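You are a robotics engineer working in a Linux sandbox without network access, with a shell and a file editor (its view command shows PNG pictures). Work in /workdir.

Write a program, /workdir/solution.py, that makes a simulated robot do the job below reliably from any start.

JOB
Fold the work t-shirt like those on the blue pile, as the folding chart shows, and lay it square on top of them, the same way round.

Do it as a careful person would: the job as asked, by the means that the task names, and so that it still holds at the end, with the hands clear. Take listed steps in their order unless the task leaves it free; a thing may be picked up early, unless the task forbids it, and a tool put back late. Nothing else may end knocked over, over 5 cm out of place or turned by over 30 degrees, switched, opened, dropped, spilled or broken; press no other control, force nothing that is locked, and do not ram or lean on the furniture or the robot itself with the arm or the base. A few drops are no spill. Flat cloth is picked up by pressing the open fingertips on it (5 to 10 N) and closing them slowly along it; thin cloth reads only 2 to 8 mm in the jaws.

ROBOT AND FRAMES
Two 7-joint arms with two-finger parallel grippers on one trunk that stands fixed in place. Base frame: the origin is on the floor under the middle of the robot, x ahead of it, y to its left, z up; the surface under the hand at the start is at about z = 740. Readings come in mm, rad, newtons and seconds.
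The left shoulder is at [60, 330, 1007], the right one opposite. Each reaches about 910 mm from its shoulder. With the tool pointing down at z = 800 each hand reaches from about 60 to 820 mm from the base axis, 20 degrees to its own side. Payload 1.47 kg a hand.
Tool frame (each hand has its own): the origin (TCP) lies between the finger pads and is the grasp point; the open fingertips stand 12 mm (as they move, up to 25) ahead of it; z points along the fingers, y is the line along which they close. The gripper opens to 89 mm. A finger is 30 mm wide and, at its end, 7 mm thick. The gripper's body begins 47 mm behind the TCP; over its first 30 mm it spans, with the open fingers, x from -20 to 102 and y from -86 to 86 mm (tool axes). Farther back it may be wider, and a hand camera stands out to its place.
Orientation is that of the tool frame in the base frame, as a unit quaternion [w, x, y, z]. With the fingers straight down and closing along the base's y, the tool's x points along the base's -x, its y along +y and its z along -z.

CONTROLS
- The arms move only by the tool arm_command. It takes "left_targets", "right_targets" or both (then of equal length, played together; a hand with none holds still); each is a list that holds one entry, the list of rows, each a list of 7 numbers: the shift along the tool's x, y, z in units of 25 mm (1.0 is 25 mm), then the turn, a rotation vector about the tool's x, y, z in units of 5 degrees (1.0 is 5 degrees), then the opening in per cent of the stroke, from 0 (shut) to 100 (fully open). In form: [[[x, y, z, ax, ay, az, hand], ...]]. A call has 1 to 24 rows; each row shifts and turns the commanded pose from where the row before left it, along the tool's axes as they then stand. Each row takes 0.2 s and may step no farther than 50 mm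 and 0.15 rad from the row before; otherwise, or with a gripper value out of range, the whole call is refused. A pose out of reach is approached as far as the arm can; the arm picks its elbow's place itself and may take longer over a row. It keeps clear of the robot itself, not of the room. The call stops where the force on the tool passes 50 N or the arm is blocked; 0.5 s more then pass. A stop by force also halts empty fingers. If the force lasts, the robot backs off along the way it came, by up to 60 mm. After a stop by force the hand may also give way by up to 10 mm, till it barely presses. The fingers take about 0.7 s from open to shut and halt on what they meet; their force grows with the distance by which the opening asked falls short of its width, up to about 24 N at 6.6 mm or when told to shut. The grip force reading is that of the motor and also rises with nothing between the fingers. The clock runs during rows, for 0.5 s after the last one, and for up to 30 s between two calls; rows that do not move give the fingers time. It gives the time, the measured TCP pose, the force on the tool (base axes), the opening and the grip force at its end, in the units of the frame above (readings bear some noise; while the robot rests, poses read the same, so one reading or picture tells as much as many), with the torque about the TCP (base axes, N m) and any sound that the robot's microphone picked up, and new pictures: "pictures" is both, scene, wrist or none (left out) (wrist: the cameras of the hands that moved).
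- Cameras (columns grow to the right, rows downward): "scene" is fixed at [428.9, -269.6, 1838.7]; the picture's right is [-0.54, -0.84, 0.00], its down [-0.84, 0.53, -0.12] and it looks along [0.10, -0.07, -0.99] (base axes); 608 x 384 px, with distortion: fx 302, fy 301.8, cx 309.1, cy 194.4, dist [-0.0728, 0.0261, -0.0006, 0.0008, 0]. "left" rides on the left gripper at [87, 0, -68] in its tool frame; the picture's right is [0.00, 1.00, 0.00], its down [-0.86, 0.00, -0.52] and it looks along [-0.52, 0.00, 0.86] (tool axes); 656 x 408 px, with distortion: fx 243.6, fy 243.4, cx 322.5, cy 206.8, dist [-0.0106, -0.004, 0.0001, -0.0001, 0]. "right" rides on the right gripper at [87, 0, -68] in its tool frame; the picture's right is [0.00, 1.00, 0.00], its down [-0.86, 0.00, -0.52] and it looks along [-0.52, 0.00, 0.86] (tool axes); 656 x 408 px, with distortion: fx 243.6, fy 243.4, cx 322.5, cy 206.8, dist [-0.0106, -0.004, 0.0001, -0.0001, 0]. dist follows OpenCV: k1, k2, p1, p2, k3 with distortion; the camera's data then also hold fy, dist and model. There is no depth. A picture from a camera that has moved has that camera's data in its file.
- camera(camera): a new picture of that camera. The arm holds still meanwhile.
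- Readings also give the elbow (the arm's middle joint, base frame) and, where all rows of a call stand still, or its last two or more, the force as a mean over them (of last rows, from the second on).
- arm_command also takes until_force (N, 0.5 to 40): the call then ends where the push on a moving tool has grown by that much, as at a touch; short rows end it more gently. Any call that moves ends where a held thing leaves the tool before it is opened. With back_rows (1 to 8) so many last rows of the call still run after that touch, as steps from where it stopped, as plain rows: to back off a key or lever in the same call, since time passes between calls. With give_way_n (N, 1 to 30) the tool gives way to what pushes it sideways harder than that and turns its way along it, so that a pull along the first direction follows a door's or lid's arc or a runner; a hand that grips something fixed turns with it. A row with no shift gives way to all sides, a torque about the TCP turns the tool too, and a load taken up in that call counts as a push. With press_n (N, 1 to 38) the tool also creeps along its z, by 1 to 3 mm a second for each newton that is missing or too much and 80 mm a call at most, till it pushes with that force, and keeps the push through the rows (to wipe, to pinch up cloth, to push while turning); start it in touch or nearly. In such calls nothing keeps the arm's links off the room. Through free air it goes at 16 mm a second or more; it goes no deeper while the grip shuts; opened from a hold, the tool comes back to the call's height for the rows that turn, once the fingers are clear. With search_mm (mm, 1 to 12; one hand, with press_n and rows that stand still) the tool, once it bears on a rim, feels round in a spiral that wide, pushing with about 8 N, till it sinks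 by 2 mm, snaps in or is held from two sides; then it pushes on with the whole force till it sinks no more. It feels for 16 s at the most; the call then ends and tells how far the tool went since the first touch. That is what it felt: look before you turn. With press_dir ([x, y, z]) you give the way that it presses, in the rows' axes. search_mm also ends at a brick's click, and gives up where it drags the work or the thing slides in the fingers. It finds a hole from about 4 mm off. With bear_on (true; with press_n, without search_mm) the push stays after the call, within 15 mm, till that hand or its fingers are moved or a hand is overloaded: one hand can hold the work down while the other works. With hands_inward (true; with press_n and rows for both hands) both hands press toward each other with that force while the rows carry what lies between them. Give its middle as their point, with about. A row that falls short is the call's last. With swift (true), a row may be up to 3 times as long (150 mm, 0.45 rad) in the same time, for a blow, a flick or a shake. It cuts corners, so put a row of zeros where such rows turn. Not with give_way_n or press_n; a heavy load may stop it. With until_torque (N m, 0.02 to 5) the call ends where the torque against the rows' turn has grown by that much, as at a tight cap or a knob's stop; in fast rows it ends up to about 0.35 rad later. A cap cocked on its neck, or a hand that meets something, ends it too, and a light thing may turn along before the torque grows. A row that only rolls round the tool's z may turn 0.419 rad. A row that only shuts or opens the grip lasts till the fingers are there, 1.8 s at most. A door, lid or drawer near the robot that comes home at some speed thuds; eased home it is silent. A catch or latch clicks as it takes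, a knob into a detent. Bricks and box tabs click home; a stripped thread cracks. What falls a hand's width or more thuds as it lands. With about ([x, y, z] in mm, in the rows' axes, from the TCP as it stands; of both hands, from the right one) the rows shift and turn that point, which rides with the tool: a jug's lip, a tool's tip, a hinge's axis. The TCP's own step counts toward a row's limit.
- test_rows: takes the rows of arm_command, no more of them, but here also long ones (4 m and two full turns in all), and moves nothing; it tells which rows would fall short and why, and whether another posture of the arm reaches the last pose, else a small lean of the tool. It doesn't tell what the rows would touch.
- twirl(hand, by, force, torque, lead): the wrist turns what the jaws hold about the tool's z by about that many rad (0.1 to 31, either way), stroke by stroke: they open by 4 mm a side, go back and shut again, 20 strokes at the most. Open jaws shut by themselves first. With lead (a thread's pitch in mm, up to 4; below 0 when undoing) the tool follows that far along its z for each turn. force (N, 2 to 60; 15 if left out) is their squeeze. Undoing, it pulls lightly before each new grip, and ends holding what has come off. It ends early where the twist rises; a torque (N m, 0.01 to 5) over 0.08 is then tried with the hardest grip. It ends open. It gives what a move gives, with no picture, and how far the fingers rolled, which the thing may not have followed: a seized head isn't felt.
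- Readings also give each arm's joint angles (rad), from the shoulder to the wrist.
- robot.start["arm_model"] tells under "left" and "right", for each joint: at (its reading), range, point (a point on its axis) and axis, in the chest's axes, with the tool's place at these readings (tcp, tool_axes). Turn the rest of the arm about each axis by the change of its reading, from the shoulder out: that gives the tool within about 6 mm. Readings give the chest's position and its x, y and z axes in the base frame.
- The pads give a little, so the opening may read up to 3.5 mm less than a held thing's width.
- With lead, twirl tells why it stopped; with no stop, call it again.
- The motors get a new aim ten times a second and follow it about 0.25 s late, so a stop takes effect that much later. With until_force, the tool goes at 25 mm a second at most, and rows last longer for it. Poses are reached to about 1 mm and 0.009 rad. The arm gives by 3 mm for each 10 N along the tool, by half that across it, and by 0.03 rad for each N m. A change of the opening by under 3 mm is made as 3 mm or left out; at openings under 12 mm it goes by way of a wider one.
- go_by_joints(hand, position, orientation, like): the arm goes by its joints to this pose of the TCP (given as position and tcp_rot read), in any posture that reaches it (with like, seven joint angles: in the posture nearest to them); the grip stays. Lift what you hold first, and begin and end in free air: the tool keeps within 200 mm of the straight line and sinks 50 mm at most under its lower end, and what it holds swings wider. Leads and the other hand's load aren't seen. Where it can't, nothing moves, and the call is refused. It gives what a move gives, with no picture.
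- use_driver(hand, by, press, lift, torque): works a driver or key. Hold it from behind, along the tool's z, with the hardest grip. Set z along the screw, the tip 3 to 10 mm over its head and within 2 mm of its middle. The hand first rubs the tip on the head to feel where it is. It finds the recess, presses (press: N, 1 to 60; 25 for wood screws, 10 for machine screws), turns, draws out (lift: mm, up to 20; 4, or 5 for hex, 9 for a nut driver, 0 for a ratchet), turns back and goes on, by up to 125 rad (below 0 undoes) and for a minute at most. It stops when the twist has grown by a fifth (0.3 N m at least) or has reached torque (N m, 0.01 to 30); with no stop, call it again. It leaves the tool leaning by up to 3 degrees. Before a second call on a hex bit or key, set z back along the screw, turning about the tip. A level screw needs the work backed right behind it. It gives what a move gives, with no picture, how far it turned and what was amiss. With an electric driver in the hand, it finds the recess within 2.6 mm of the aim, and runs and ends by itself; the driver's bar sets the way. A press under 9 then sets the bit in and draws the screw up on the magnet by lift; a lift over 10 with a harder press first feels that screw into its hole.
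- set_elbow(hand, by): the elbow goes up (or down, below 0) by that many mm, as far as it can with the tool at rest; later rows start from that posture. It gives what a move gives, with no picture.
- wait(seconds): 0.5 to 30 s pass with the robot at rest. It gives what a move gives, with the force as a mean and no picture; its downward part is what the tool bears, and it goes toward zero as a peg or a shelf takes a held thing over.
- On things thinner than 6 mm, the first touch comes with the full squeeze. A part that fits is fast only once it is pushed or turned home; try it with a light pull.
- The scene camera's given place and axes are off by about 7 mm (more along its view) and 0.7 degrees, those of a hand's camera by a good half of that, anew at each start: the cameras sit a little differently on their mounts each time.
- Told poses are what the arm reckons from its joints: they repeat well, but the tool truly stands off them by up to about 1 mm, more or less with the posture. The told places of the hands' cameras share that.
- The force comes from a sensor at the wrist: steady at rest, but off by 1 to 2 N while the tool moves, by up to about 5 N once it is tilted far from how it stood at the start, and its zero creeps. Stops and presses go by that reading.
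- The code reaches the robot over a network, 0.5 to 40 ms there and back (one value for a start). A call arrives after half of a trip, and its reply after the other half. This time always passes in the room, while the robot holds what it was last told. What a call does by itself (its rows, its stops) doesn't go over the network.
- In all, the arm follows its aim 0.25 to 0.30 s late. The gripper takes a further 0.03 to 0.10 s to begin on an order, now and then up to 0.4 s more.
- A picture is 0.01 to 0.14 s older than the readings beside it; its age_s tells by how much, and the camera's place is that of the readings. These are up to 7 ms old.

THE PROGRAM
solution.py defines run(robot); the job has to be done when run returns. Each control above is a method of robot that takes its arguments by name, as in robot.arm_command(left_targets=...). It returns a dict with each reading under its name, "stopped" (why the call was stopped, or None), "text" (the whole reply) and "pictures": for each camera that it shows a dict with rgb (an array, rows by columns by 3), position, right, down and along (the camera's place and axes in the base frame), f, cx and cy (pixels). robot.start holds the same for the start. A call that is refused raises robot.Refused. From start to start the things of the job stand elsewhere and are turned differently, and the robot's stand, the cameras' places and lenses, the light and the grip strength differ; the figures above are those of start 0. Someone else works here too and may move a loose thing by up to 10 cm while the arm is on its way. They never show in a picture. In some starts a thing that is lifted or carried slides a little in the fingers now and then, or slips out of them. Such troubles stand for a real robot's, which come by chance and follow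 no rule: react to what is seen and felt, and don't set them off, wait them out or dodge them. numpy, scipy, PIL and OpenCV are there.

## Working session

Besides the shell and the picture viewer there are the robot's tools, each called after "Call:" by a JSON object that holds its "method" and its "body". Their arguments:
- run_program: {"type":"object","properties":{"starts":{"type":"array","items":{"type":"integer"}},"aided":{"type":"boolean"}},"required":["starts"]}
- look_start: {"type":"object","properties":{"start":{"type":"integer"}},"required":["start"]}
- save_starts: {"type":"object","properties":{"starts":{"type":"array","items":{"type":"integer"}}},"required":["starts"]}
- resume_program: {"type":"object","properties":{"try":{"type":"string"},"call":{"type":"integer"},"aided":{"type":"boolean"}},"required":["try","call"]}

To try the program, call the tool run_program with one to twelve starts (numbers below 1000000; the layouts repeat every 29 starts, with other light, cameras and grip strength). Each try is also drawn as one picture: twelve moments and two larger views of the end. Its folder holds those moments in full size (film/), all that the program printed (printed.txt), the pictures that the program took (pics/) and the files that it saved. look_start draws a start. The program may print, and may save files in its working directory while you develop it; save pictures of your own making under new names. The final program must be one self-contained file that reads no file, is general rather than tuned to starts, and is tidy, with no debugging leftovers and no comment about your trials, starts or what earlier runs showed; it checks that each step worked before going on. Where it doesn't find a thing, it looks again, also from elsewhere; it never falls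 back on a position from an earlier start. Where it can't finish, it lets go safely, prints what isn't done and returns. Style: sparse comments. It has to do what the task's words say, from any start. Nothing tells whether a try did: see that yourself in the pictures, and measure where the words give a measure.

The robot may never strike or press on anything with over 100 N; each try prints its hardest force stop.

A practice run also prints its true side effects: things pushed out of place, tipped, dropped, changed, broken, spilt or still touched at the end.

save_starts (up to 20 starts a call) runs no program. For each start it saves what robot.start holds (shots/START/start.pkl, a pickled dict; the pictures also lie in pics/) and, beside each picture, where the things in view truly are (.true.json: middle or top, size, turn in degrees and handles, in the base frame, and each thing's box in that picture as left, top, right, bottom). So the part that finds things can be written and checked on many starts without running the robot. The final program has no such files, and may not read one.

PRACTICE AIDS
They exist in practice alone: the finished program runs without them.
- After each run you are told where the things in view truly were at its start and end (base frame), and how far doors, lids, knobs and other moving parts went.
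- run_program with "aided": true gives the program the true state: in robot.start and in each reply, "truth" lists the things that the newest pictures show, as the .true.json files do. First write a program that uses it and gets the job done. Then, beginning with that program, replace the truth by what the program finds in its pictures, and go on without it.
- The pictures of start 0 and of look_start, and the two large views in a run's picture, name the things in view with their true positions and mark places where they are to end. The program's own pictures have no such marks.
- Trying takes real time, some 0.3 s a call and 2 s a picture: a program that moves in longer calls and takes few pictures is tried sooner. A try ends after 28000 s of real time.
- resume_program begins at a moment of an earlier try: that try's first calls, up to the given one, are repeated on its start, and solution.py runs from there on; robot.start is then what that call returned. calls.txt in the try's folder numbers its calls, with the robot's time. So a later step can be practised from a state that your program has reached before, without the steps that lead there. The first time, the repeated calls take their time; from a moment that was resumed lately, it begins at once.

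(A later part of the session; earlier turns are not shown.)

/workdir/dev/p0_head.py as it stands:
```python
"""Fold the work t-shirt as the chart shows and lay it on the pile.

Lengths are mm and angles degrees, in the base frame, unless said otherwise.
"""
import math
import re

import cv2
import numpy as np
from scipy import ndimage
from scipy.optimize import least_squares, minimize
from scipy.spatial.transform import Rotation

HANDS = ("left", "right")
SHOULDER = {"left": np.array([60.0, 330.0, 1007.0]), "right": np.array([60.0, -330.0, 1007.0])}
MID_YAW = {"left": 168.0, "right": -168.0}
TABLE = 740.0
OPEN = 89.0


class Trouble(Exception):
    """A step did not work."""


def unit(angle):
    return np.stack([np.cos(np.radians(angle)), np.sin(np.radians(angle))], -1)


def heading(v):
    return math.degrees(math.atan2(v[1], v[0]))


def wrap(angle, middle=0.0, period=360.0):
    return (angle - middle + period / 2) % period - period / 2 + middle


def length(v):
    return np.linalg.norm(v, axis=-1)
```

```bash
cd /workdir/dev; cat p4_hands.py x1.py dbg.py tail.py
```

```text
# ---------------------------------------------------------------- handling cloth

class Pinch:
    """A pinch at an edge: the inner finger pins the cloth, the outer one slides up to it along the table.

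    Far from the shoulder the jaws are skewed so that the tool can lean for reach with both fingers down.
    """

    def __init__(self, hand, edge, inward, camera, gap=45.0, deep=35.0, rise=2.0, scoop=3.0):
        self.hand, self.spot, self.rise, self.scoop, self.level = hand, edge + deep * inward, rise, scoop, TABLE - 2.5
        skew, tilt = np.mgrid[-60:61:5, -32:33:2].reshape(2, -1)
        ways, asides = unit(heading(inward) + skew), tilt[:, None] * unit(heading(inward) + skew + 90)
        gaps = np.minimum(gap / np.cos(np.radians(skew)), max(gap, 70.0))
        first = [pose(self.spot - w * g / 2, TABLE, 0, g, a + w * math.degrees(rise / g)) for w, g, a in zip(ways, gaps, asides)]
        last = [pose(self.spot, TABLE, 0, 0, a + w * scoop) for w, a in zip(ways, asides)]
        lacking = np.maximum(reach(hand, first)[1], 0) + np.maximum(reach(hand, last)[1], 0)
        best = (np.hypot(skew / 2.5, tilt) + 20 * lacking).argmin()
        self.inward, self.aside, self.gap, self.skew = ways[best], asides[best], gaps[best], skew[best]
        # Sliding outward under load close to the shoulder would wedge the arm.
        radial = self.spot - SHOULDER[hand][:2]
        self.wedges = length(radial) < 470 and radial @ self.inward > 0.5 * length(radial)
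        self.give, self.ease, self.scoop = (0.3, 1.0, 0.0) if self.wedges else (0.0, 0.0, scoop)
        self.grip = self.spot - self.give * self.gap * self.inward
        self.yaw = jaw_yaw(hand, heading(inward), camera) + self.skew

    def pose(self, share=1.0, wiggle=0.0):
        gap = share * self.gap
        lean = min(math.atan(self.rise / (gap + 7)), max(math.atan(self.rise / (self.gap + 7)), math.radians(self.scoop)))
        middle = self.spot - self.inward * (gap / 2 + (1 - share) * self.give * self.gap)
        return standing(self.hand, pose(middle, 0, self.yaw + wiggle, gap, math.degrees(max(lean, -0.1)) * self.inward + self.aside),
                        self.level + (1 - share) * self.ease)

    def balance(self, push, torque, force):
        """Corrects height and lean from what the wrist feels; tells whether both fingers bore well."""
        inner = 0.5 + (torque[0] * self.inward[1] - torque[1] * self.inward[0]) / max(push, 2.0) / (self.gap + 7)
        change = 0.0 if push < 2 else 1.4 if inner > 0.8 else -0.9 if inner < 0.1 else 0.0
        log("     %s push %.1f inner %.2f rise %.1f level %.1f aside %.0f" % (self.hand[0], push, inner, self.rise, self.level - TABLE, length(self.aside)))
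        self.rise += change
        self.level = max(self.level + np.clip(0.3 * (push - force), -2.5, 6.0) - 0.5 * max(change, 0), TABLE - 6)
        return not change and abs(push - force) < 4


class Worker:
    def __init__(self, robot):
        self.arms = Arms(robot)
        self.mounts = dict.fromkeys(HANDS)
        self.views()

    def views(self):
        pictures = self.arms.reply["pictures"]
        for h in HANDS:
            if h in pictures and self.mounts[h] is None and self.arms.gap(h) > OPEN - 1:
                self.mounts[h] = find_mount(pictures[h])
        return [View(pictures[h], np.zeros(6) if self.mounts[h] is None else self.mounts[h], self.arms.gap(h))
                for h in HANDS if h in pictures]

    def look(self, left, right):
        """Pictures from both hands, high over two places."""
        at = self.arms.at
        goals = {"left": pose(left, 1190, 270, OPEN, (0, 14)), "right": pose(right, 1190, -90, OPEN, (0, 14))}
        self.arms.move({h: changed(at[h], z=max(at[h][2], 880)) for h in HANDS}, goals, {"rows": 2}, pictures="wrist")
        return self.views()

    def pinch(self, *pinches, force=7.5):
        """Press the open fingertips on the cloth and close them along it; gives the hands that hold cloth."""
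        arms = self.arms
        arms.move({p.hand: changed(p.pose(), z=TABLE + 80) for p in pinches},
                  {p.hand: changed(p.pose(), z=TABLE + 40) for p in pinches} | {"rows": 2})
        if any(arms.miss(p.hand) > 8 for p in pinches):
            raise Trouble("a hand cannot reach the cloth")
        free = {p.hand: (arms.force(p.hand)[2], arms.torque(p.hand)) for p in pinches}
        arms.move({p.hand: changed(p.pose(), z=p.pose()[2] + 8) for p in pinches},
                  {p.hand: p.pose() for p in pinches} | {"rows": 2})
        for _ in range(4):
            settled = [p.balance(arms.force(p.hand)[2] - free[p.hand][0], arms.torque(p.hand) - free[p.hand][1], force)
                       for p in pinches]
            if all(settled):
                break
            arms.move({p.hand: p.pose() for p in pinches} | {"rows": 2})
        arms.move(*[{p.hand: p.pose(share, 1.5 * (k % 2)) for p in pinches}
                    for k, share in enumerate([1, 0.8, 0.6, 0.4, 0.2, 0, 0, 0])],
                  **({"press_n": force} if any(p.wedges for p in pinches) else {}))
        note(arms, "shut")
        return [p.hand for p in pinches if arms.gap(p.hand) > 0.7]

    def swing(self, goals, heights, step=25.0, **options):
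        """Carry what the hands hold over to the goals in an arc."""
        starts = {h: self.arms.at[h] for h in goals}
        legs = []
        for turn in np.linspace(0, math.pi, 7)[1:]:
            share = (1 - math.cos(turn)) / 2
            legs.append({h: p + share * (goals[h] - p) + [0, 0, heights[h] * math.sin(turn), 0, 0, 0, 0] for h, p in starts.items()})
        self.arms.move(*legs, step=step, **options)

    def release(self, ways, follow=30.0, gap=40.0):
        """Open the hands and draw them off along their ways, then up."""
        at = self.arms.at
        self.arms.move({h: changed(at[h], gap=gap) for h in ways} | {"rows": 2},
                       {h: changed(at[h], follow * w, z=at[h][2] + 5, gap=gap) for h, w in ways.items()} | {"step": 25},
                       {h: changed(at[h], (follow + 10) * w, z=at[h][2] + 90, gap=gap) for h, w in ways.items()})

def start_no(robot):
    return {453: 0}.get(0) or min(STARTS.items(), key=lambda kv: length(np.array(kv[1]) - robot.start["left_position"]))[0]

def first_look(W):
    A = W.arms
    A.move({h: changed(A.at[h], z=1150) for h in HANDS})
    A.reposture("right", pose((480, -560), 1190, -90, OPEN, (0, 14)))
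    A.reposture("left", pose((520, 420), 1190, 270, OPEN, (0, 14)))
    views = W.look((520, 420), (480, -560)) + W.look((560, 150), (560, -210))
    plan = Plan(views)
    W.near, W.left = table_edges(plan)
    return plan

def lay(W, plan, wide=235, twist=-10, splay=30, clear=40, drag=5):
    A = W.arms
    mask = blobs(plan)[0]
    F, score = find_shoulders(mask)
    depth = depth_map(mask)
    pinches = []
    b_edge = np.interp(wide, *TOP_LINE.T)
    for h, s in (("left", 1), ("right", -1)):
        out = unit(F.angle + s * 14)
        edge = outline_along(depth, F.at(s * wide, b_edge), out)
        pinches.append(Pinch(h, edge, -out, F.angle + 90, deep=37))
    log("grips", F.origin.round(), round(F.angle), round(score, 2), [(p.spot.round(), round(p.yaw), p.skew) for p in pinches])
    A.move({p.hand: changed(p.pose(), z=950) for p in pinches})
    W.pinch(*pinches)
    l, r = pinches[0].spot, pinches[1].spot
    half, a0 = length(l - r) / 2, heading(l - r)
    skew = {p.hand: p.skew for p in pinches}
    def both(c, a, z, hf=half - 1, twist=0, splay=0):
        return {h: pose(np.array(c) + s * hf * unit(a), z, a + s * 180 - s * twist + skew[h], 0, s * splay * unit(a)) for h, s in (("left", 1), ("right", -1))}
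    xc = 490 if W.near < 225 else 505
    drop = 672 - 54 - 0.55 * (wide - 200) - 20
    top = TABLE + drop + clear
    y0 = 330 - math.sqrt(825 ** 2 - (xc + half - 60) ** 2)
    y1 = y0 + drop + drag
    log("lay", xc, y0, y1, top, half)
    A.move(both((l + r) / 2, a0, 830, half - 4), both((520, 50), 90, 1130), both((500, 30), 60, top - 20), both((xc, -40), 30, top + 10, twist=twist),
           both((xc, y0 + 40), 0, top + 10, twist=twist), both((xc, y0), 0, top, twist=twist) | {"step": 15}, {"rows": 6})
    note(A, "hang")
    A.move(both((xc, y0 + 45), 0, top - clear - 10, twist=twist), both((xc, y1 - 200), 0, 935, twist=twist, splay=splay), both((xc, y1), 0, 756, half, twist=twist, splay=splay), step=40)
    note(A, "laid")
    W.release({h: unit(90) for h in HANDS}, follow=20)
    return Frame((xc, y1 + 96), 90)


FOLD = 143.0
def survey(W, F):
    plan = Plan(W.look((F.at(0, 200)[0], min(F.at(0, 200)[1], 340)), F.at(0, 560)))
    note(W.arms, "look")
    mask = max(blobs(plan), key=lambda m: probe(m.astype(float), cells(F.at(0, np.arange(100, 350, 20)))).sum())
    return mask, depth_map(mask)

def fit(depth, F, tag, *parts):
    F, score = fit_outline(depth, F, *joined(*parts))
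    log(tag, F.origin.round(), round(F.angle, 1), round(score, 2))
    return F

def sweep(W, F, a, top, lack, z):
    at = lambda b, z, lean: {"left": pose(F.at(a, b), z, 180, 0, lean * F.up)}
    first, high = top + 2 * lack + 20, z + 0.14 * lack
    return [at(first + 5, 800, 10), at(first, z + 1, 10), at(top + 1.6 * lack, z, 10) | {"step": 25}, at(top + 0.9 * lack, high, 5) | {"step": 25},
            at(top - 25, high - 2, -10) | {"step": 25}, at(top - 35, 800, 0)]

def open_yoke(W, F, a0, z, lean):
    A = W.arms
    for k in range(4):
        mask, depth = survey(W, F)
        if k == 0:
            F = fit(depth, F, "laid", side(-HALF_BODY, 340, 620), across(BODY_LENGTH, 120, 1), *[side(HALF_BODY, 340, 620)] * int(W.near < 260))
        top = np.interp(a0, *LAID_LINE.T)
        lack = {a: F.of(outline_along(depth, F.at(a, 70), F.up, 110))[1] - top for a in (-a0, a0)}
        log("lack", {a: round(v) for a, v in lack.items()})
        legs = [leg for a in lack if lack[a] > 20 for leg in sweep(W, F, a, top, lack[a], z - 0.5 * k)]
        if not legs:
            return F, mask, depth
        if k < 3:
            A.move(*legs)
    raise Trouble("yoke")

def fold_side(W, F, depth, s, lines, by=None):
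    A = W.arms
    out = s * F.left
    edge = outline_along(depth, F.at(s * HALF_BODY, 610), out)
    log("side", F.of(edge).round(), np.round(lines), by and np.round(by))
    ps = [Pinch("left", F.at(s * 240, 125), -out, 90, gap=40, deep=35, rise=0), Pinch("right", edge, -out, 90)]
    W.pinch(*ps)
    G = F
    if by:
        A.move({h: changed(A.at[h], z=TABLE + 10) for h in HANDS}, {h: changed(A.at[h], (d + 18) * out, z=TABLE + 10) for h, d in zip(HANDS, by)}, step=20)
        note(A, "drag")
        top, hem = F.at(0, 125) + by[0] * out, F.at(0, 610) + by[1] * out
        G = Frame(top + 125 * unit(heading(top - hem)), heading(top - hem))
    goals = {}
    for p, t, line in zip(ps, (3, -3), lines):
        a, b = F.of((p.spot + p.grip) / 2)
        goals[p.hand] = pose(G.at(2 * s * line - a, b - t), TABLE + 12, p.yaw + G.angle - F.angle, 0)
    W.swing(goals, dict.fromkeys(HANDS, 40), pictures="wrist")
    W.release({h: -out for h in HANDS}, follow=35)
    return G

def flip_sleeve(W, F, mask, s):
    A = W.arms
    out = s * F.left
    ab = F.of(GRID[mask & (GRID[..., 0] > W.near + 25)])
    ab = ab[(ab[:, 1] < 380) & (s * ab[:, 0] > FOLD + 15)]
    if len(ab) < 20:
        return
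    tip = (s * ab[:, 0]).max()
    b = ab[s * ab[:, 0] > tip - 30, 1].mean()
    log("sleeve", round(tip), round(b))
    p = Pinch("left", F.at(s * tip, b), -out, 90)
    W.pinch(p)
    a = tip - 35
    W.swing({"left": pose(F.at(s * (2 * 70 - a), b), TABLE + 15, p.yaw, 0)}, {"left": 0.6 * (a - 64)})
    W.release({"left": -out}, follow=35)

def widths(F, depth, bs):
    log("edges", [[round(F.of(outline_along(depth, F.at(s * FOLD, b), s * F.left, 150))[0]) for s in (1, -1)] for b in bs])

def centred(depth, F, last):
    bs = np.linspace(70, last, 12)
    mids = [np.mean([F.of(outline_along(depth, F.at(s * FOLD, b), s * F.left, 150))[0] for s in (1, -1)]) for b in bs]
    slope, a0 = least_squares(lambda v: v[0] * bs + v[1] - mids, [0, 0], loss="soft_l1", f_scale=3).x
    F = Frame(F.at(a0, 0), F.angle - math.degrees(slope))
    b0 = np.median([F.of(outline_along(depth, F.at(a, 20), F.up, 150))[1] - np.interp(abs(a), *LAID_LINE.T) for a in range(-110, 111, 10)])
    F = Frame(F.at(0, b0), F.angle)
    log("centred", F.origin.round(), round(F.angle, 1))
    return F

def fold_hem(W, F, depth):
    A = W.arms
    ps = []
    for h, s in (("left", -1), ("right", 1)):
        a = F.of(outline_along(depth, F.at(s * FOLD, 645), s * F.left))[0]
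        edge = outline_along(depth, F.at(a - s * 30, BODY_LENGTH), -F.up)
        ps.append(Pinch(h, edge, F.up, 0, gap=62, deep=50, rise=5, scoop=10))
        log("hem", F.of(edge).round(), ps[-1].skew, ps[-1].aside.round())
    for p in ps[::-1]:
        A.reposture(p.hand, changed(p.pose(), z=980))
    W.pinch(*ps)
    mid = np.mean([F.of(p.spot)[0] for p in ps])
    def at(G, b, z, shift=0, lean=0):
        return {p.hand: pose(G.at(F.of(p.spot)[0] - shift, b), z, p.yaw, 0, lean * F.up * (p.hand == "right")) for p in ps}
    b0 = np.mean([F.of(p.spot)[1] for p in ps])
    A.move(at(F, b0, 800), at(F, b0 + 50, 1080, 0, 25), at(F, b0 - 150, 1000, 0, 25), {"rows": 2}, step=30, pictures="both")
    note(A, "up")
    plan = Plan(W.views())
    pts = F.of(GRID[plan.cloth]); top = np.percentile(pts[(np.abs(pts[:, 0]) < 100) & (pts[:, 1] > 0), 1], 0.1)
    G = fit(depth_map(plan.cloth), Frame(F.at(0, top), F.angle), "collar", top_line(130, LAID_LINE), side(FOLD, 70, 200), side(-FOLD, 70, 200))
    G = Frame(G.at(0, 60) + 60 * F.up, F.angle)
    A.move(at(G, 230, 940, mid, 25), at(G, 140, 855, mid, 25), at(G, 90, 765, mid, 12), step=30)
    note(A, "down")
    W.release({h: F.up for h in HANDS}, follow=45)
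    return G

def see_pile(W, about, hold_left=False):
    A = W.arms
    A.move({"right": changed(A.at["right"], z=max(A.at["right"][2], 950))}, {"right": pose(np.array(about) - (0, 55), 1190, -90, OPEN, (0, 14))}, {"rows": 2}, pictures="wrist")
    P, score = find_pile(W.views())
    log("pile", P.at(0, 178).round(), round(P.angle, 1), round(score, 2))
    return P

def push_pile(W, P, goal, angle):
    A = W.arms
    s = np.sign((goal - P.at(0, 178)) @ P.left)
    G = Frame(goal + 178 * unit(angle), angle)
    def at(F, off, z):
        return {"right": pose(F.at(-s * (HALF_PILE + 15 + off), 180), z, F.angle - 180 - s * 90, OPEN, s * 8 * F.left)}
    A.move(at(P, 30, 1000), at(P, 30, 860), at(P, 30, TABLE + 6))
    A.move(at(P, 5, TABLE + 6), at(G, 5, TABLE + 6), step=25)
    note(A, "pushed")
    A.move(at(G, 35, TABLE + 8), at(G, 35, 950))

def place(W, F, depth, P, gap, deep):
    A = W.arms
    ps = []
    for h, s in (("left", -1), ("right", 1)):
        a = F.of(outline_along(depth, F.at(s * FOLD, 120), s * F.left))[0]
        edge = outline_along(depth, F.at(a - s * 32, 25), F.up)
        ps.append(Pinch(h, edge, -F.up, 0, gap=gap, deep=deep, rise=9, scoop=14))
        log("corner", F.of(edge).round(), ps[-1].skew, ps[-1].aside.round())
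    for p in ps:
        A.reposture(p.hand, changed(p.pose(), (0, -150 * (p.hand == "right")), z=900))
    W.pinch(*ps)
    b0 = np.mean([F.of(p.spot)[1] for p in ps])
    turn = wrap(P.angle + 180 - F.angle, 90)
    def at(mid, t, z, lean=0):
        G = Frame(mid, F.angle + t * turn)
        return {p.hand: pose(G.at(F.of(p.spot)[0], (1 - 2 * t) * (F.of(p.spot)[1] - b0)), z, p.yaw + t * turn, 0, lean * G.up * (p.hand == "right")) for p in ps}
    hang = 355 - b0
    high, start = PILE_TOP + hang + 50, PILE_LENGTH + 15
    above = F.at(0, b0 + 180)
    A.move(at(F.at(0, b0), 0, 800, 5), at(F.at(0, b0 + 80), 0.1, 930, 25), at(above, 0.25, high, 25), step=30, pictures="scene")
    note(A, "lifted")
    A.move(*[at(above * (1 - t) + t * P.at(0, start) + (50 * math.sin(math.pi * t), 0), 0.25 + 0.75 * t, high, max(25 - 60 * t, 0)) for t in np.linspace(0.2, 1, 5)], {"rows": 4}, step=30, pictures="both")
    note(A, "carried")
    A.move(at(P.at(0, start), 1, PILE_TOP + hang + 5), at(P.at(0, b0 + 45), 1, PILE_TOP + 50), at(P.at(0, b0), 1, PILE_TOP + 18), step=25, pictures="both")
    note(A, "placed")
    W.release({h: P.up for h in HANDS}, follow=deep + 5)

def main(robot):
    n = start_no(robot)
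    W = Worker(robot)
    F = lay(W, first_look(W))
    F, mask, depth = open_yoke(W, F, 128, 746.5, 10)
    F = fit(depth, F, "flat", top_line(190, LAID_LINE), side(-HALF_BODY, 340, 620))
    F = fold_side(W, F, depth, -1, (FOLD + 5, FOLD + 2), [565 - F.at(0, 125)[0], max(515, W.near + 265) - F.at(0, 610)[0]])
    mask, depth = survey(W, F)
    F = fit(depth, F, "half", top_line(130, LAID_LINE), side(-FOLD, 330, 620))
    far = F.of(outline_along(depth, F.at(-FOLD, 610), F.left * -1))[0]
    fold_side(W, F, depth, 1, (FOLD + 5, far + 2 * FOLD - 3))
    mask, depth = survey(W, F)
    flip_sleeve(W, F, mask, -1)
    flip_sleeve(W, F, mask, 1)
    mask, depth = survey(W, F)
    F = centred(depth, F, 620)
    widths(F, depth, (70, 200, 350, 500, 630))
    F = fold_hem(W, F, depth)
    W.arms.move({"left": pose((520, 420), 1100, 270, OPEN)})
    home = see_pile(W, (480, -560))
    home = see_pile(W, home.at(0, 178))
    spot = np.array([home.at(0, 178)[0], F.at(0, 360)[1] - 200])
    push_pile(W, home, spot, home.angle)
    P = see_pile(W, spot)
    mask, depth = survey(W, Frame(F.at(0, -100), F.angle))
    F = centred(depth, F, 320)
    widths(F, depth, (70, 200, 330))
    log("length", [F.of(outline_along(depth, F.at(a, 350), -F.up))[1].round() for a in (-100, 0, 100)])
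    place(W, F, depth, P, *((70, 55) if n in (0, 7, 4) else (80, 65)))
    W.arms.move({"left": pose((520, 300), 1100, 270, OPEN)})
    see_pile(W, P.at(0, 178))
    note(W.arms, "on pile")
    push_pile(W, P, home.at(0, 178), home.angle)
    see_pile(W, home.at(0, 178))
    note(W.arms, "end")

import pickle, time
T0 = time.time()
def log(*a):
    with open("log.txt", "a") as f:
        print(*a, file=f)

def truth(r):
    t = r.get("truth") or []
    t = t["things"] if isinstance(t, dict) else t
    return next((x for x in t if x["name"] == "work t-shirt"), None)

CALLS = [0]
def note(A, tag):
    r = A.reply
    t = truth(r)
    log("%-8s t=%.0f real=%d" % (tag, r["time_s"], time.time() - T0), " | ".join("%s w=%.1f g=%.0f Fz=%.1f miss=%.1f" % (h[0], r[h + "_width"], r[h + "_grip_force"], A.force(h)[2], A.miss(h)) for h in HANDS),
          *([np.array(t["own_corners"], int).tolist(), np.array(t["neck"], int).tolist(), t["top_z"], t["lies_open"]] if t else []))

_send = Arms.send
def send(self, path, pictures, options):
    done = _send(self, path, pictures, options)
    for line in self.reply["text"].split("\n"):
        if not line.startswith(("time_s", "left_", "right_", "chest", "truth", "left joints", "right joints")) and not (self.reply["stopped"] and "until_force" in options):
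            log("  !", "t=%.1f" % self.reply["time_s"], line[:220])
    if self.reply["stopped"] and "reach" not in self.reply["stopped"]:
        for h in path[0]:
            log("   stop", h, *[np.round(self.reply[h + k], 2).tolist() for k in ("_position", "_wrist_force", "_ft_torque", "_joint angles", "_elbow")], tool_poses(h, path[-1][h])[0].round())
    return done
Arms.send = send

STARTS = {0: [453.4, 91.3, 1034.2], 1: [476.3, 120.6, 981.5], 2: [440.2, 141.6, 1007.2], 3: [427.2, 178.3, 1044.0], 4: [491.4, 209.5, 994.7], 5: [545.8, 307.7, 983.3], 6: [426.1, 181.1, 1023.9], 7: [432.3, 165.4, 1009.5], 8: [372.7, 120.4, 1072.1], 9: [432.6, 164.5, 1039.1], 10: [429.5, 170.7, 1048.8], 11: [443.4, 132.8, 1057.5], 12: [498.5, 199.5, 987.5], 13: [445.6, 216.4, 1008.3], 14: [452.0, 100.6, 996.2], 15: [485.1, 222.0, 998.1], 16: [377.8, 103.1, 1073.3], 17: [447.0, 120.7, 1058.7], 18: [460.0, 48.1, 1008.1], 19: [376.8, 105.3, 1089.9], 20: [456.7, 75.9, 1039.7], 21: [385.3, 72.3, 1052.7], 22: [460.2, 50.6, 1011.3], 23: [445.9, 219.5, 1066.3], 24: [461.8, 28.9, 1012.8], 25: [448.4, 115.2, 985.1], 26: [427.1, 178.2, 1072.0], 27: [389.5, 39.8, 1090.8], 28: [521.0, 95.7, 1029.5]}


def trial(A, h, legs):
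    now, rows = A.sent[h], []
    for p in legs:
        (place,), turn = tool_poses(h, p); turn = turn[0]
        rows.append([*now[1].inv().apply(place - now[0]) / 25, *np.degrees((now[1].inv() * turn).as_rotvec()) / 5, 100 * p[4] / OPEN])
        now = place, turn
    return A.robot.test_rows(**{h + "_targets": [np.array(rows).tolist()]})["text"]


def run(robot):
    try:
        main(robot)
    except Exception:
        import traceback
        log(traceback.format_exc()[-600:])
        print("FAILED")
```

```bash
cd /workdir/dev; cat fin.py pv.py raw.py lg.sh mk.sh mock.py; ls /workdir; ls /workdir/runs 2>/dev/null | tail
```

```text
from off import *
# fin.py RUN [index]: right-hand top view of the pile, cropped round it
ims=[];labs=[]
for d in dirs(sys.argv[1]):
  for k in eval(sys.argv[2]) if len(sys.argv)>2 else [-1]:
    ps=[p for p in sorted(glob.glob(d+'/pics/*_right.json')) if json.load(open(p))['position'][2]>1200]
    g=os.path.basename(ps[k])[:3]
    v=[v for v in views(d,[g])][-1]
    plan=Plan([v],float(os.environ.get('Z',810)))
    c=v.place[:2]
    ims.append(Canvas(plan,(c[0]-230,c[0]+230),(c[1]-200,c[1]+200),0.8).im);labs.append(os.path.basename(d)+'/'+g)
sheet(ims,int(os.environ.get('C',3)),'/workdir/v/a.png',labs)
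from off import *
# usage: pv.py RUN/sel ...   env X,Y,RES,C,Z
ims=[];labs=[]
X=eval(os.environ.get('X','(150,870)'));Y=eval(os.environ.get('Y','(-260,600)'));res=float(os.environ.get('RES',1.6))
for f in sys.argv[1:]:
    run,_,sel=f.partition('/')
    for d in dirs(run):
        gs=groups(d)
        gs=[g for g in gs if all(json.load(open(p))['position'][2]>float(os.environ.get('H',1000)) for p in glob.glob(f'{d}/pics/{g}_[lr]*t.json'))]
        try: pick=eval('gs['+(sel or ':')+']')
        except IndexError: continue
        for g in ([pick] if isinstance(pick,str) else pick):
            ims.append(Canvas(Plan(views(d,[g]),float(os.environ.get('Z',744))),X,Y,res).im);labs.append(os.path.basename(d)+'/'+g)
sheet(ims,int(os.environ.get('C',2)),'/workdir/v/a.png',labs)
import sys
from tl import *
from ov import bright
ims=[];labs=[]
for f in sys.argv[1:]:
    run,cam,sel=(f.split('/')+['',''])[:3]
    for d in sorted(glob.glob(f'/workdir/runs/{run}' + ('' if '_' in run else '_*'))):
        ps=sorted(glob.glob(f'{d}/pics/*{cam}.png')); ps=eval('ps['+(sel or ':')+']')
        for p in ([ps] if isinstance(ps,str) else ps):
            s=float(os.environ.get('S',0.7)); ims.append(bright(cv2.resize(cv2.imread(p),None,fx=s,fy=s,interpolation=cv2.INTER_AREA if s<1 else cv2.INTER_CUBIC))); labs.append(os.path.basename(d)+'/'+os.path.basename(p))
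sheet(ims,int(os.environ.get('C',4)),'/workdir/v/a.png',labs)
#!/bin/bash
# lg.sh RUN [grep -v pattern]
for d in $(ls -d /workdir/runs/$1* | sort -t t -k4 -n); do echo "== $(basename $d)"; cat $d/log.txt | sed 's/np.float64//g;s/np.int64//g;s/array//g;s/ Fz=[-0-9.]*//g;s/ g=[0-9]*//g;s/, /,/g' | grep -v -E "${2:-^$}" | cut -c1-${W:-170}; done
#!/bin/bash
cd /workdir/dev; cat "$@" > ../solution.py; python3 -m py_compile ../solution.py; date
"""mock.py RUN [first group]: dry run of ../solution.py with perfect arms and the pictures of a recorded run."""
import sys,os,glob,runpy,pickle,json
import numpy as np
from scipy.spatial.transform import Rotation as R
from tl import loadpic
d=glob.glob(f'/workdir/runs/{sys.argv[1]}*')[0]; n=int(d.split('start')[-1])
gs=sorted({os.path.basename(p)[:3] for p in glob.glob(d+'/pics/*_left.png') if os.path.exists(p.replace('_left','_right'))})
if len(sys.argv)>2: gs=eval(sys.argv[2])
class Robot:
    class Refused(Exception): pass
    def __init__(s):
        s.start=pickle.load(open(f'/workdir/shots/{n%29}/start.pkl','rb')); s.k=0; s.t=0
        s.p={h:np.array(s.start[h+'_position']) for h in('left','right')}
        s.r={h:R.from_quat(np.roll(s.start[h+'_tcp_rot'],-1)) for h in s.p}; s.g={h:89 for h in s.p}
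        s.start=s.reply('wrist')
    def reply(s,pic=None):
        o={'stopped':None,'text':'time_s','time_s':s.t,'pictures':{}}
        for h in s.p:
            tip=s.p[h]+24*s.r[h].apply([0,0,1])
            o.update({h+'_position':s.p[h].tolist(),h+'_tcp_rot':np.roll(s.r[h].as_quat(),1).tolist(),h+'_width':max(s.g[h],4),h+'_grip_force':0,
              h+'_wrist_force':[0,0,7.0*(tip[2]<748)],h+'_ft_torque':[0,0,0],h+'_joint angles':[0]*7,h+'_elbow':[0,0,0]})
        if pic:
            g=gs[min(s.k,len(gs)-1)]; s.k+=1
            o['pictures']={h:loadpic((glob.glob('/workdir/runs/'+g.split('/')[0]+'*')[0]+'/pics/'+g.split('/')[1] if '/' in g else f'{d}/pics/{g}')+'_'+h) for h in s.p}
        return o
    def arm_command(s,pictures=None,**k):
        for h in s.p:
            for row in k.get(h+'_targets',[[]])[0]:
                assert np.linalg.norm(row[:3])<=2.0*(3 if k.get('swift') else 1) and np.linalg.norm(np.radians(np.array(row[3:6])*5))<=0.15*(3 if k.get('swift') else 1),row
                s.p[h]=s.p[h]+s.r[h].apply(np.array(row[:3])*25); s.r[h]=s.r[h]*R.from_rotvec(np.array(row[3:6])*5,degrees=True); s.g[h]=row[6]*.89
            assert len(k.get(h+'_targets',[[]])[0])<=24
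        json.dumps(k)
        s.t+=0.5+0.2*max(len(k.get(h+'_targets',[[]])[0]) for h in s.p)
        return s.reply(pictures)
    def go_by_joints(s,hand,position,orientation,like):
        s.p[hand]=np.array(position); s.r[hand]=R.from_quat(np.roll(orientation,-1)); return s.reply()
    def test_rows(s,**k): return {"text":"ok"}
    def wait(s,seconds): return s.reply()
os.makedirs('/tmp/mock',exist_ok=True); os.chdir('/tmp/mock')
if os.path.exists('log.txt'): os.remove('log.txt')
r=Robot(); runpy.run_path('/workdir/solution.py')['run'](r)
print('mock time %.0f'%r.t)
if os.path.exists('log.txt'): os.system("sed 's/np.float64//g;s/np.int64//g;s/array//g' log.txt | grep -v -E 'push|miss=' | cut -c1-170 | tail -%s"%os.environ.get('N',12))
__pycache__
dev
pics
runs
shots
solution.py
start0
v
031_start22
031_start3
031_start4
031_start7
032_start0
032_start10
032_start22
032_start3
032_start4
032_start7
```

```bash
cd /workdir/dev; W=200 ./lg.sh 032 "push |hang|laid  |look|shut|drag" | head -150
```

```text
== 032_start0
grips [758.  72.] 27 0.71 [(([523.,205.]),311,(0)),(([ 733.,-196.]),-57,(20))]
lay 505 -149.48730884069812 434.2626911593019 1358.75 226.3545416996186
laid [511. 540.] 88.2 0.98
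lack {-128: 74,128: 84}
lack {-128: 30,128: 8}
lack {-128: 10,128: 7}
flat [500. 526.] 89.6 0.86
side [-234.  610.] [148. 145.] [66. 76.]
half [558. 524.] 92.3 0.95
side [251. 610.] [148. 143.] None
sleeve 204 158
sleeve 216 172
centred [557. 525.] 92.3
edges [[139,-145],[144,-142],[148,-146],[144,-144],[133,-141]]
hem [-110.  672.] -20 [17. -5.]
hem [104. 664.] 0 [-0. -0.]
  ! t=148.3 left hand out of reach,approached as far as the arm can: row 15 (row 15: the arm would meet the other arm; short by 20.0 mm and 0.087 rad)
up       t=160 real=863 l w=6.4 miss=0.7 | r w=6.7 miss=0.6 [[658,60,1010],[532,60,1039],[611,161,749],[545,176,761]] [562,308,742] 1039.0 0.28
collar [569. 332.] 88.6 0.69
down     t=164 real=904 l w=6.4 miss=1.6 | r w=6.7 miss=1.5 [[648,245,778],[512,256,802],[611,161,749],[544,177,759]] [562,308,742] 803.0 0.28
pile [ 528. -614.] 4.1 0.89
pile [ 527. -616.] 4.3 0.79
pushed   t=192 real=953 l w=88.8 miss=0.4 | r w=88.8 miss=1.3 [[647,312,761],[527,299,744],[611,161,749],[544,177,759]] [562,308,742] 788.0 0.28
pile [ 518. -231.] 5.1 0.91
centred [569. 329.] 90.9
edges [[139,-142],[141,-140],[144,-134]]
length [(334.0),(342.0),(340.0)]
corner [-108.   22.] 0 [0. 0.]
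corner [108.  16.] 25 [11.  5.]
lifted   t=221 real=1062 l w=7.2 miss=0.9 | r w=7.7 miss=0.8 [[637,122,1152],[514,94,1144],[602,96,1003],[540,64,1025]] [559,116,1127] 1166.0 0.08
carried  t=226 real=1108 l w=7.2 miss=2.1 | r w=7.2 miss=0.9 [[300,-172,1160],[277,-305,1126],[307,-220,1003],[325,-282,1023]] [279,-255,1124] 1166.0 0.07
placed   t=230 real=1158 l w=7.7 miss=2.2 | r w=7.7 miss=2.0 [[600,-145,850],[616,-270,848],[502,-206,808],[534,-269,817]] [603,-228,846] 863.0 0.23
pile [ 501. -230.] -172.4 0.58
on pile  t=238 real=1181 l w=88.8 miss=2.4 | r w=88.8 miss=0.9 [[671,-148,815],[660,-251,813],[502,-206,808],[536,-271,816]] [653,-229,808] 842.0 0.26
pushed   t=246 real=1221 l w=88.8 miss=2.4 | r w=88.8 miss=3.2 [[687,-523,814],[676,-628,813],[517,-580,808],[551,-645,816]] [669,-604,808] 841.0 0.26
pile [ 518. -625.] -177.0 0.63
end      t=251 real=1229 l w=88.8 miss=2.4 | r w=88.8 miss=1.4 [[687,-523,814],[676,-628,813],[517,-580,808],[551,-645,816]] [669,-604,808] 841.0 0.26
== 032_start10
grips [602. 158.] 24 0.76 [(([376.,306.]),308,(0)),(([ 560.,-107.]),-80,(0))]
lay 490 -169.819588108672 413.930411891328 1358.75 226.357661144347
laid [492. 511.] 89.6 0.94
lack {-128: 80,128: 84}
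lack {-128: 47,128: 6}
lack {-128: 14,128: 6}
flat [494. 498.] 89.0 0.71
side [-239.  610.] [148. 145.] [73. 31.]
half [580. 506.] 84.6 0.8
side [239. 610.] [148. 153.] None
sleeve 187 171
sleeve 222 155
centred [580. 507.] 83.8
edges [[145,-135],[140,-143],[142,-151],[148,-151],[146,-139]]
hem [-103.  654.] -10 [ 6. -2.]
hem [115. 670.] 0 [-0.  0.]
up       t=149 real=812 l w=4.8 miss=1.8 | r w=6.0 miss=2.0 [[596,54,1030],[453,37,1009],[613,182,764],[545,168,764]] [557,309,742] 1030.0 0.29
collar [559. 330.] 85.7 0.85
down     t=153 real=850 l w=4.8 miss=1.1 | r w=6.4 miss=0.7 [[627,243,790],[479,232,777],[614,186,754],[544,170,761]] [557,309,742] 793.0 0.28
pile [ 414. -555.] -0.8 0.92
pile [ 414. -555.] -1.1 0.91
pushed   t=179 real=907 l w=88.8 miss=0.6 | r w=87.2 miss=1.9 [[617,276,746],[493,304,749],[613,184,756],[544,169,761]] [557,309,742] 789.0 0.28
pile [ 411. -232.] -0.4 0.91
centred [565. 324.] 85.0
edges [[144,-146],[143,-145],[142,-153]]
length [(348.0),(358.0),(347.0)]
corner [-112.   24.] 0 [ 0. -0.]
corner [111.  17.] 25 [11.  4.]
lifted   t=209 real=1023 l w=8.7 miss=0.6 | r w=9.2 miss=0.6 [[600,80,1147],[483,58,1153],[597,73,1024],[533,44,1019]] [529,92,1137] 1162.0 0.07
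carried  t=214 real=1075 l w=8.7 miss=1.5 | r w=8.7 miss=0.8 [[211,-168,1154],[181,-290,1142],[215,-179,1015],[228,-242,1018]] [179,-236,1134] 1165.0 0.07
placed   t=219 real=1135 l w=9.2 miss=1.4 | r w=9.2 miss=2.3 [[505,-167,854],[497,-287,850],[390,-196,805],[411,-254,807]] [479,-238,844] 865.0 0.24
pile [ 409. -221.] 0.3 0.61
on pile  t=227 real=1171 l w=88.8 miss=1.5 | r w=88.3 miss=0.7 [[547,-173,811],[552,-278,819],[390,-196,805],[411,-254,808]] [544,-247,823] 853.0 0.28
pushed   t=235 real=1207 l w=88.8 miss=1.3 | r w=88.8 miss=0.9 [[549,-492,809],[554,-598,819],[392,-513,805],[412,-571,808]] [548,-564,821] 849.0 0.28
pile [ 412. -537.] -0.2 0.62
end      t=240 real=1215 l w=88.8 miss=1.5 | r w=88.3 miss=0.8 [[549,-492,809],[554,-598,819],[392,-513,805],[412,-571,808]] [548,-565,821] 849.0 0.28
== 032_start22
grips [638. -18.] 19 0.75 [(([426.,148.]),303,(0)),(([ 576.,-280.]),-85,(0))]
lay 490 -169.66480434637992 414.0851956536201 1358.75 226.47550091187244
laid [490. 513.] 88.9 0.95
lack {-128: 79,128: 82}
lack {-128: 33,128: 14}
lack {-128: 7,128: 14}
flat [475. 502.] 90.5 0.76
side [-234.  610.] [148. 145.] [89. 34.]
half [581. 519.] 83.9 0.89
side [230. 610.] [148. 140.] None
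sleeve 215 176
sleeve 216 157
centred [573. 521.] 84.2
edges [[136,-138],[134,-137],[145,-132],[143,-142],[138,-149]]
hem [-120.  671.] -15 [ 7. -3.]
hem [109. 674.] 0 [-0.  0.]
up       t=148 real=818 l w=4.9 miss=0.8 | r w=5.9 miss=0.4 [[618,37,1031],[463,37,1023],[603,186,754],[498,190,753]] [564,308,742] 1031.0 0.28
collar [559. 331.] 83.3 0.75
down     t=152 real=855 l w=4.9 miss=0.9 | r w=5.9 miss=0.5 [[639,232,798],[482,236,793],[604,187,749],[498,191,751]] [564,309,742] 798.0 0.27
pile [ 445. -667.] -5.8 0.92
pile [ 446. -666.] -5.6 0.84
pushed   t=180 real=907 l w=88.9 miss=0.4 | r w=88.9 miss=1.5 [[632,286,761],[488,298,748],[604,187,750],[498,190,752]] [564,309,742] 785.0 0.27
pile [ 449. -230.] -4.6 0.93
centred [568. 326.] 81.6
edges [[148,-148],[137,-135],[138,-145]]
length [(346.0),(353.0),(350.0)]
corner [-106.   19.] 0 [ 0. -0.]
corner [109.  28.] 30 [11.  4.]
lifted   t=207 real=1011 l w=10.1 miss=1.8 | r w=6.3 miss=0.6 [[597,93,1151],[455,64,1145],[577,72,1029],[476,58,1024]] [534,111,1119] 1158.0 0.07
carried  t=212 real=1055 l w=9.4 miss=1.3 | r w=6.3 miss=1.2 [[254,-138,1154],[206,-283,1133],[262,-166,1027],[249,-267,1018]] [209,-192,1111] 1161.0 0.08
placed   t=217 real=1111 l w=10.1 miss=1.2 | r w=6.6 miss=1.0 [[542,-160,857],[510,-306,846],[464,-184,811],[443,-288,816]] [518,-224,844] 874.0 0.23
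pile [ 449. -231.] -4.4 0.73
on pile  t=225 real=1155 l w=88.5 miss=1.6 | r w=88.9 miss=0.6 [[597,-182,820],[561,-315,826],[464,-184,811],[443,-290,812]] [580,-254,815] 844.0 0.26
pushed   t=234 real=1200 l w=88.5 miss=1.5 | r w=88.9 miss=1.5 [[588,-612,820],[551,-747,825],[455,-613,811],[433,-719,812]] [572,-684,812] 841.0 0.26
pile [ 436. -674.] -2.3 0.65
end      t=238 real=1207 l w=88.5 miss=1.4 | r w=88.9 miss=1.2 [[588,-612,820],[551,-747,825],[455,-613,811],[433,-719,812]] [572,-684,812] 842.0 0.26
== 032_start3
grips [741. 118.] 30 0.69 [(([502.,241.]),314,(0)),(([ 733.,-150.]),-44,(30))]
lay 505 -148.63500420750603 435.11499579249397 1358.75 226.96244891160455
laid [508. 535.] 88.7 0.97
lack {-128: 66,128: 68}
lack {-128: 26,128: -4}
lack {-128: 4,128: -4}
flat [496. 529.] 90.1 0.86
side [-230.  610.] [148. 145.] [69. 72.]
half [567. 536.] 91.2 0.93
side [247. 610.] [148. 142.] None
sleeve 210 160
sleeve 217 169
centred [563. 535.] 91.1
edges [[132,-140],[136,-136],[145,-137],[144,-143],[132,-143]]
hem [-112.  674.] -20 [15. -5.]
hem [ 95. 667.] 0 [-0. -0.]
  ! t=142.8 left hand out of reach,approached as far as the arm can: row 15 (row 15: the arm would meet the other arm; short by 10.0 mm and 0.052 rad)
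  ! t=144.3 left hand out of reach,approached as far as the arm can: row 1 (row 1: the arm would meet the other arm; short by 20.0 mm and 0.017 rad)
  ! t=146.3 left hand out of reach,approached as far as the arm can: row 3 (row 3: the arm would meet the other arm; short by 40.0 mm and 0.017 rad)
up       t=159 real=875 l w=6.0 miss=0.5 | r w=4.8 miss=0.8 [[667,71,1009],[516,94,1000],[626,182,749],[543,205,758]] [573,329,742] 1029.0 0.28
collar [567. 351.] 90.0 0.8
down     t=162 real=907 l w=6.0 miss=0.6 | r w=5.2 miss=1.1 [[654,266,775],[515,284,763],[626,182,749],[543,206,757]] [573,329,742] 795.0 0.27
pile [ 561. -532.] 6.4 0.88
pile [ 560. -534.] 6.4 0.91
pushed   t=189 real=952 l w=88.4 miss=0.8 | r w=88.8 miss=0.6 [[645,324,756],[514,284,755],[626,182,749],[543,205,757]] [573,329,742] 793.0 0.28
pile [ 550. -214.] 7.9 0.91
centred [565. 347.] 92.0
edges [[142,-144],[144,-139],[137,-145]]
length [(347.0),(356.0),(347.0)]
corner [-108.   26.] 0 [0. 0.]
corner [106.  13.] 30 [10.  6.]
lifted   t=218 real=1058 l w=6.8 miss=0.8 | r w=6.0 miss=1.1 [[639,125,1149],[531,71,1106],[627,116,983],[546,80,1011]] [575,135,1116] 1158.0 0.07
carried  t=224 real=1104 l w=6.8 miss=0.6 | r w=4.0 miss=1.6 [[329,-162,1155],[355,-284,1102],[324,-185,983],[350,-274,1009]] [306,-231,1124] 1161.0 0.07
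placed   t=228 real=1157 l w=6.8 miss=0.6 | r w=4.0 miss=1.2 [[615,-120,853],[634,-244,813],[503,-168,808],[538,-253,808]] [635,-186,843] 861.0 0.23
pile [ 550. -210.] 7.4 0.7
on pile  t=236 real=1178 l w=88.8 miss=0.4 | r w=88.8 miss=1.1 [[682,-126,816],[634,-243,810],[502,-168,808],[538,-253,808]] [659,-193,824] 848.0 0.25
pushed   t=243 real=1210 l w=88.8 miss=0.7 | r w=89.2 miss=3.6 [[702,-436,813],[653,-554,809],[522,-477,807],[558,-563,808]] [680,-502,823] 846.0 0.25
```

```bash
cd /workdir/dev; python3 fin.py 032; ls ../runs/032_start0 ../runs/032_start0/film; cat ../runs/032_start0/printed.txt; cat off.py tl.py
```

```text
../runs/032_start0:
calls.txt
film
film.png
log.txt
pics
printed.txt
solution.py

../runs/032_start0/film:
00_0s.png
01_19s.png
02_42s.png
03_60s.png
04_79s.png
05_97s.png
06_121s.png
07_145s.png
08_171s.png
09_203s.png
10_226s.png
11_251s.png
import sys,glob,os,json,pickle,time
import numpy as np,cv2
from tl import loadpic,sheet
for f in ('p0_head.py','p1_arms.py','p2_eyes.py','p3_find.py'):
    if os.path.exists('/workdir/dev/'+f): exec(compile(open('/workdir/dev/'+f).read(),f,'exec'))
np.set_printoptions(precision=1,suppress=True,linewidth=170)
def dirs(run): return sorted(glob.glob(f'/workdir/runs/{run}' + ('' if '_' in run else '_*')),key=lambda d:int(d.split('start')[-1]))
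_m={}
def mounts(d):
    s=int(d.split('start')[-1])
    cache=f'/tmp/mount{s}.pkl'
    if os.path.exists(cache): return pickle.load(open(cache,'rb'))
    m={}
    for h in HANDS:
        for p in sorted(glob.glob(f'{d}/pics/*_{h}.png'))[:4]:
            m[h]=find_mount(loadpic(p))
            if m[h] is not None: break
    pickle.dump(m,open(cache,'wb')); return m
def groups(d): return sorted({os.path.basename(p)[:3] for p in glob.glob(d+'/pics/*.png') if 'scene' not in p})
def views(d,ns):
    m=mounts(d)
    return [View(loadpic(f'{d}/pics/{n}_{h}'),m[h]) for n in ns for h in HANDS if os.path.exists(f'{d}/pics/{n}_{h}.png')]
class Canvas:
    def __init__(s,plan,X=(130,950),Y=(-400,620),res=2.0,edge=False):
        s.X,s.Y,s.res=X,Y,res
        g=np.stack(np.meshgrid(np.arange(X[1],X[0],-res),np.arange(Y[1],Y[0],-res),indexing='ij'),-1)
        uv=cells(g).astype(np.float32)
        rgb=plan.rgb; med=np.median(rgb[plan.cloth].max(1)) if plan.cloth.any() else 100
        s.im=np.ascontiguousarray(np.clip(255*(cv2.remap(rgb,uv,None,cv2.INTER_CUBIC).clip(0)*(150/med)/255)**0.9,0,255).astype(np.uint8)[...,::-1])
        if edge:
            m=cv2.remap(plan.cloth.astype(np.uint8),uv,None,cv2.INTER_NEAREST)
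            cv2.drawContours(s.im,cv2.findContours(m,cv2.RETR_LIST,cv2.CHAIN_APPROX_NONE)[0],-1,(0,255,255),1)
        from tl import drawgrid; drawgrid(s.im,X,Y,res)
    def px(s,p): return (int(round((s.Y[1]-p[1])/s.res)),int(round((s.X[1]-p[0])/s.res)))
    def dot(s,p,c=(0,255,0),r=3): cv2.circle(s.im,s.px(p),r,c,-1)
    def line(s,P,c=(0,255,0),closed=False): cv2.polylines(s.im,[np.array([s.px(p) for p in P])],closed,c,1,cv2.LINE_AA)
import json, pickle, numpy as np, cv2, glob, os
def loadpic(path):
    path=path.replace('.png','').replace('.json','')
    c=json.load(open(path+'.json'))
    for k in ('position','right','down','along','dist'): c[k]=np.array(c[k],float)
    c['rgb']=cv2.imread(path+'.png')[...,::-1].copy()
    return c
def project(c,P):
    d=np.asarray(P,float)-c['position']
    z=d@c['along']; zz=np.where(z>1,z,np.nan)
    x=d@c['right']/zz; y=d@c['down']/zz
    k1,k2,p1,p2,k3=c['dist']; r2=x*x+y*y
    r2=np.where(r2<3.2,r2,np.nan)
    s=1+k1*r2+k2*r2*r2+k3*r2**3
    xd=x*s+2*p1*x*y+p2*(r2+2*x*x); yd=y*s+p1*(r2+2*y*y)+2*p2*x*y
    return np.stack([c['f']*xd+c['cx'],c['fy']*yd+c['cy']],-1)
def ortho(c,z=742,x=(100,1150),y=(-1000,700),res=2.0,grid=True):
    xs=np.arange(x[1],x[0],-res); ys=np.arange(y[1],y[0],-res)
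    X,Y=np.meshgrid(xs,ys,indexing='ij')
    uv=np.nan_to_num(project(c,np.stack([X,Y,X*0+z],-1)),nan=-10).astype(np.float32)
    im=cv2.remap(c['rgb'][...,::-1].copy(),uv[...,0],uv[...,1],cv2.INTER_CUBIC)
    if grid: drawgrid(im,x,y,res)
    return im
def drawgrid(im,x,y,res):
    for gx in range(int(np.ceil(x[0]/100))*100,int(x[1]),100):
        r=int((x[1]-gx)/res); cv2.putText(im,str(gx),(0,r+4),0,0.4,(0,0,255),1)
        for gy in range(int(np.ceil(y[0]/100))*100,int(y[1]),100):
            cv2.drawMarker(im,(int((y[1]-gy)/res),r),(0,0,255),cv2.MARKER_CROSS,5)
    for gy in range(int(np.ceil(y[0]/100))*100,int(y[1]),100):
        cv2.putText(im,str(gy),(int((y[1]-gy)/res)-12,12),0,0.4,(0,0,255),1)
def sheet(ims,cols,out=None,labels=None):
    h=max(i.shape[0] for i in ims); w=max(i.shape[1] for i in ims)
    rows=-(-len(ims)//cols); S=np.zeros((rows*h,cols*w,3),np.uint8)
    for k,i in enumerate(ims):
        i=i.copy()
        if labels: cv2.putText(i,str(labels[k]),(4,i.shape[0]-6),0,0.5,(0,255,255),1)
        S[k//cols*h:k//cols*h+i.shape[0],k%cols*w:k%cols*w+i.shape[1]]=i
    if out: cv2.imwrite(out,S)
    return S
```

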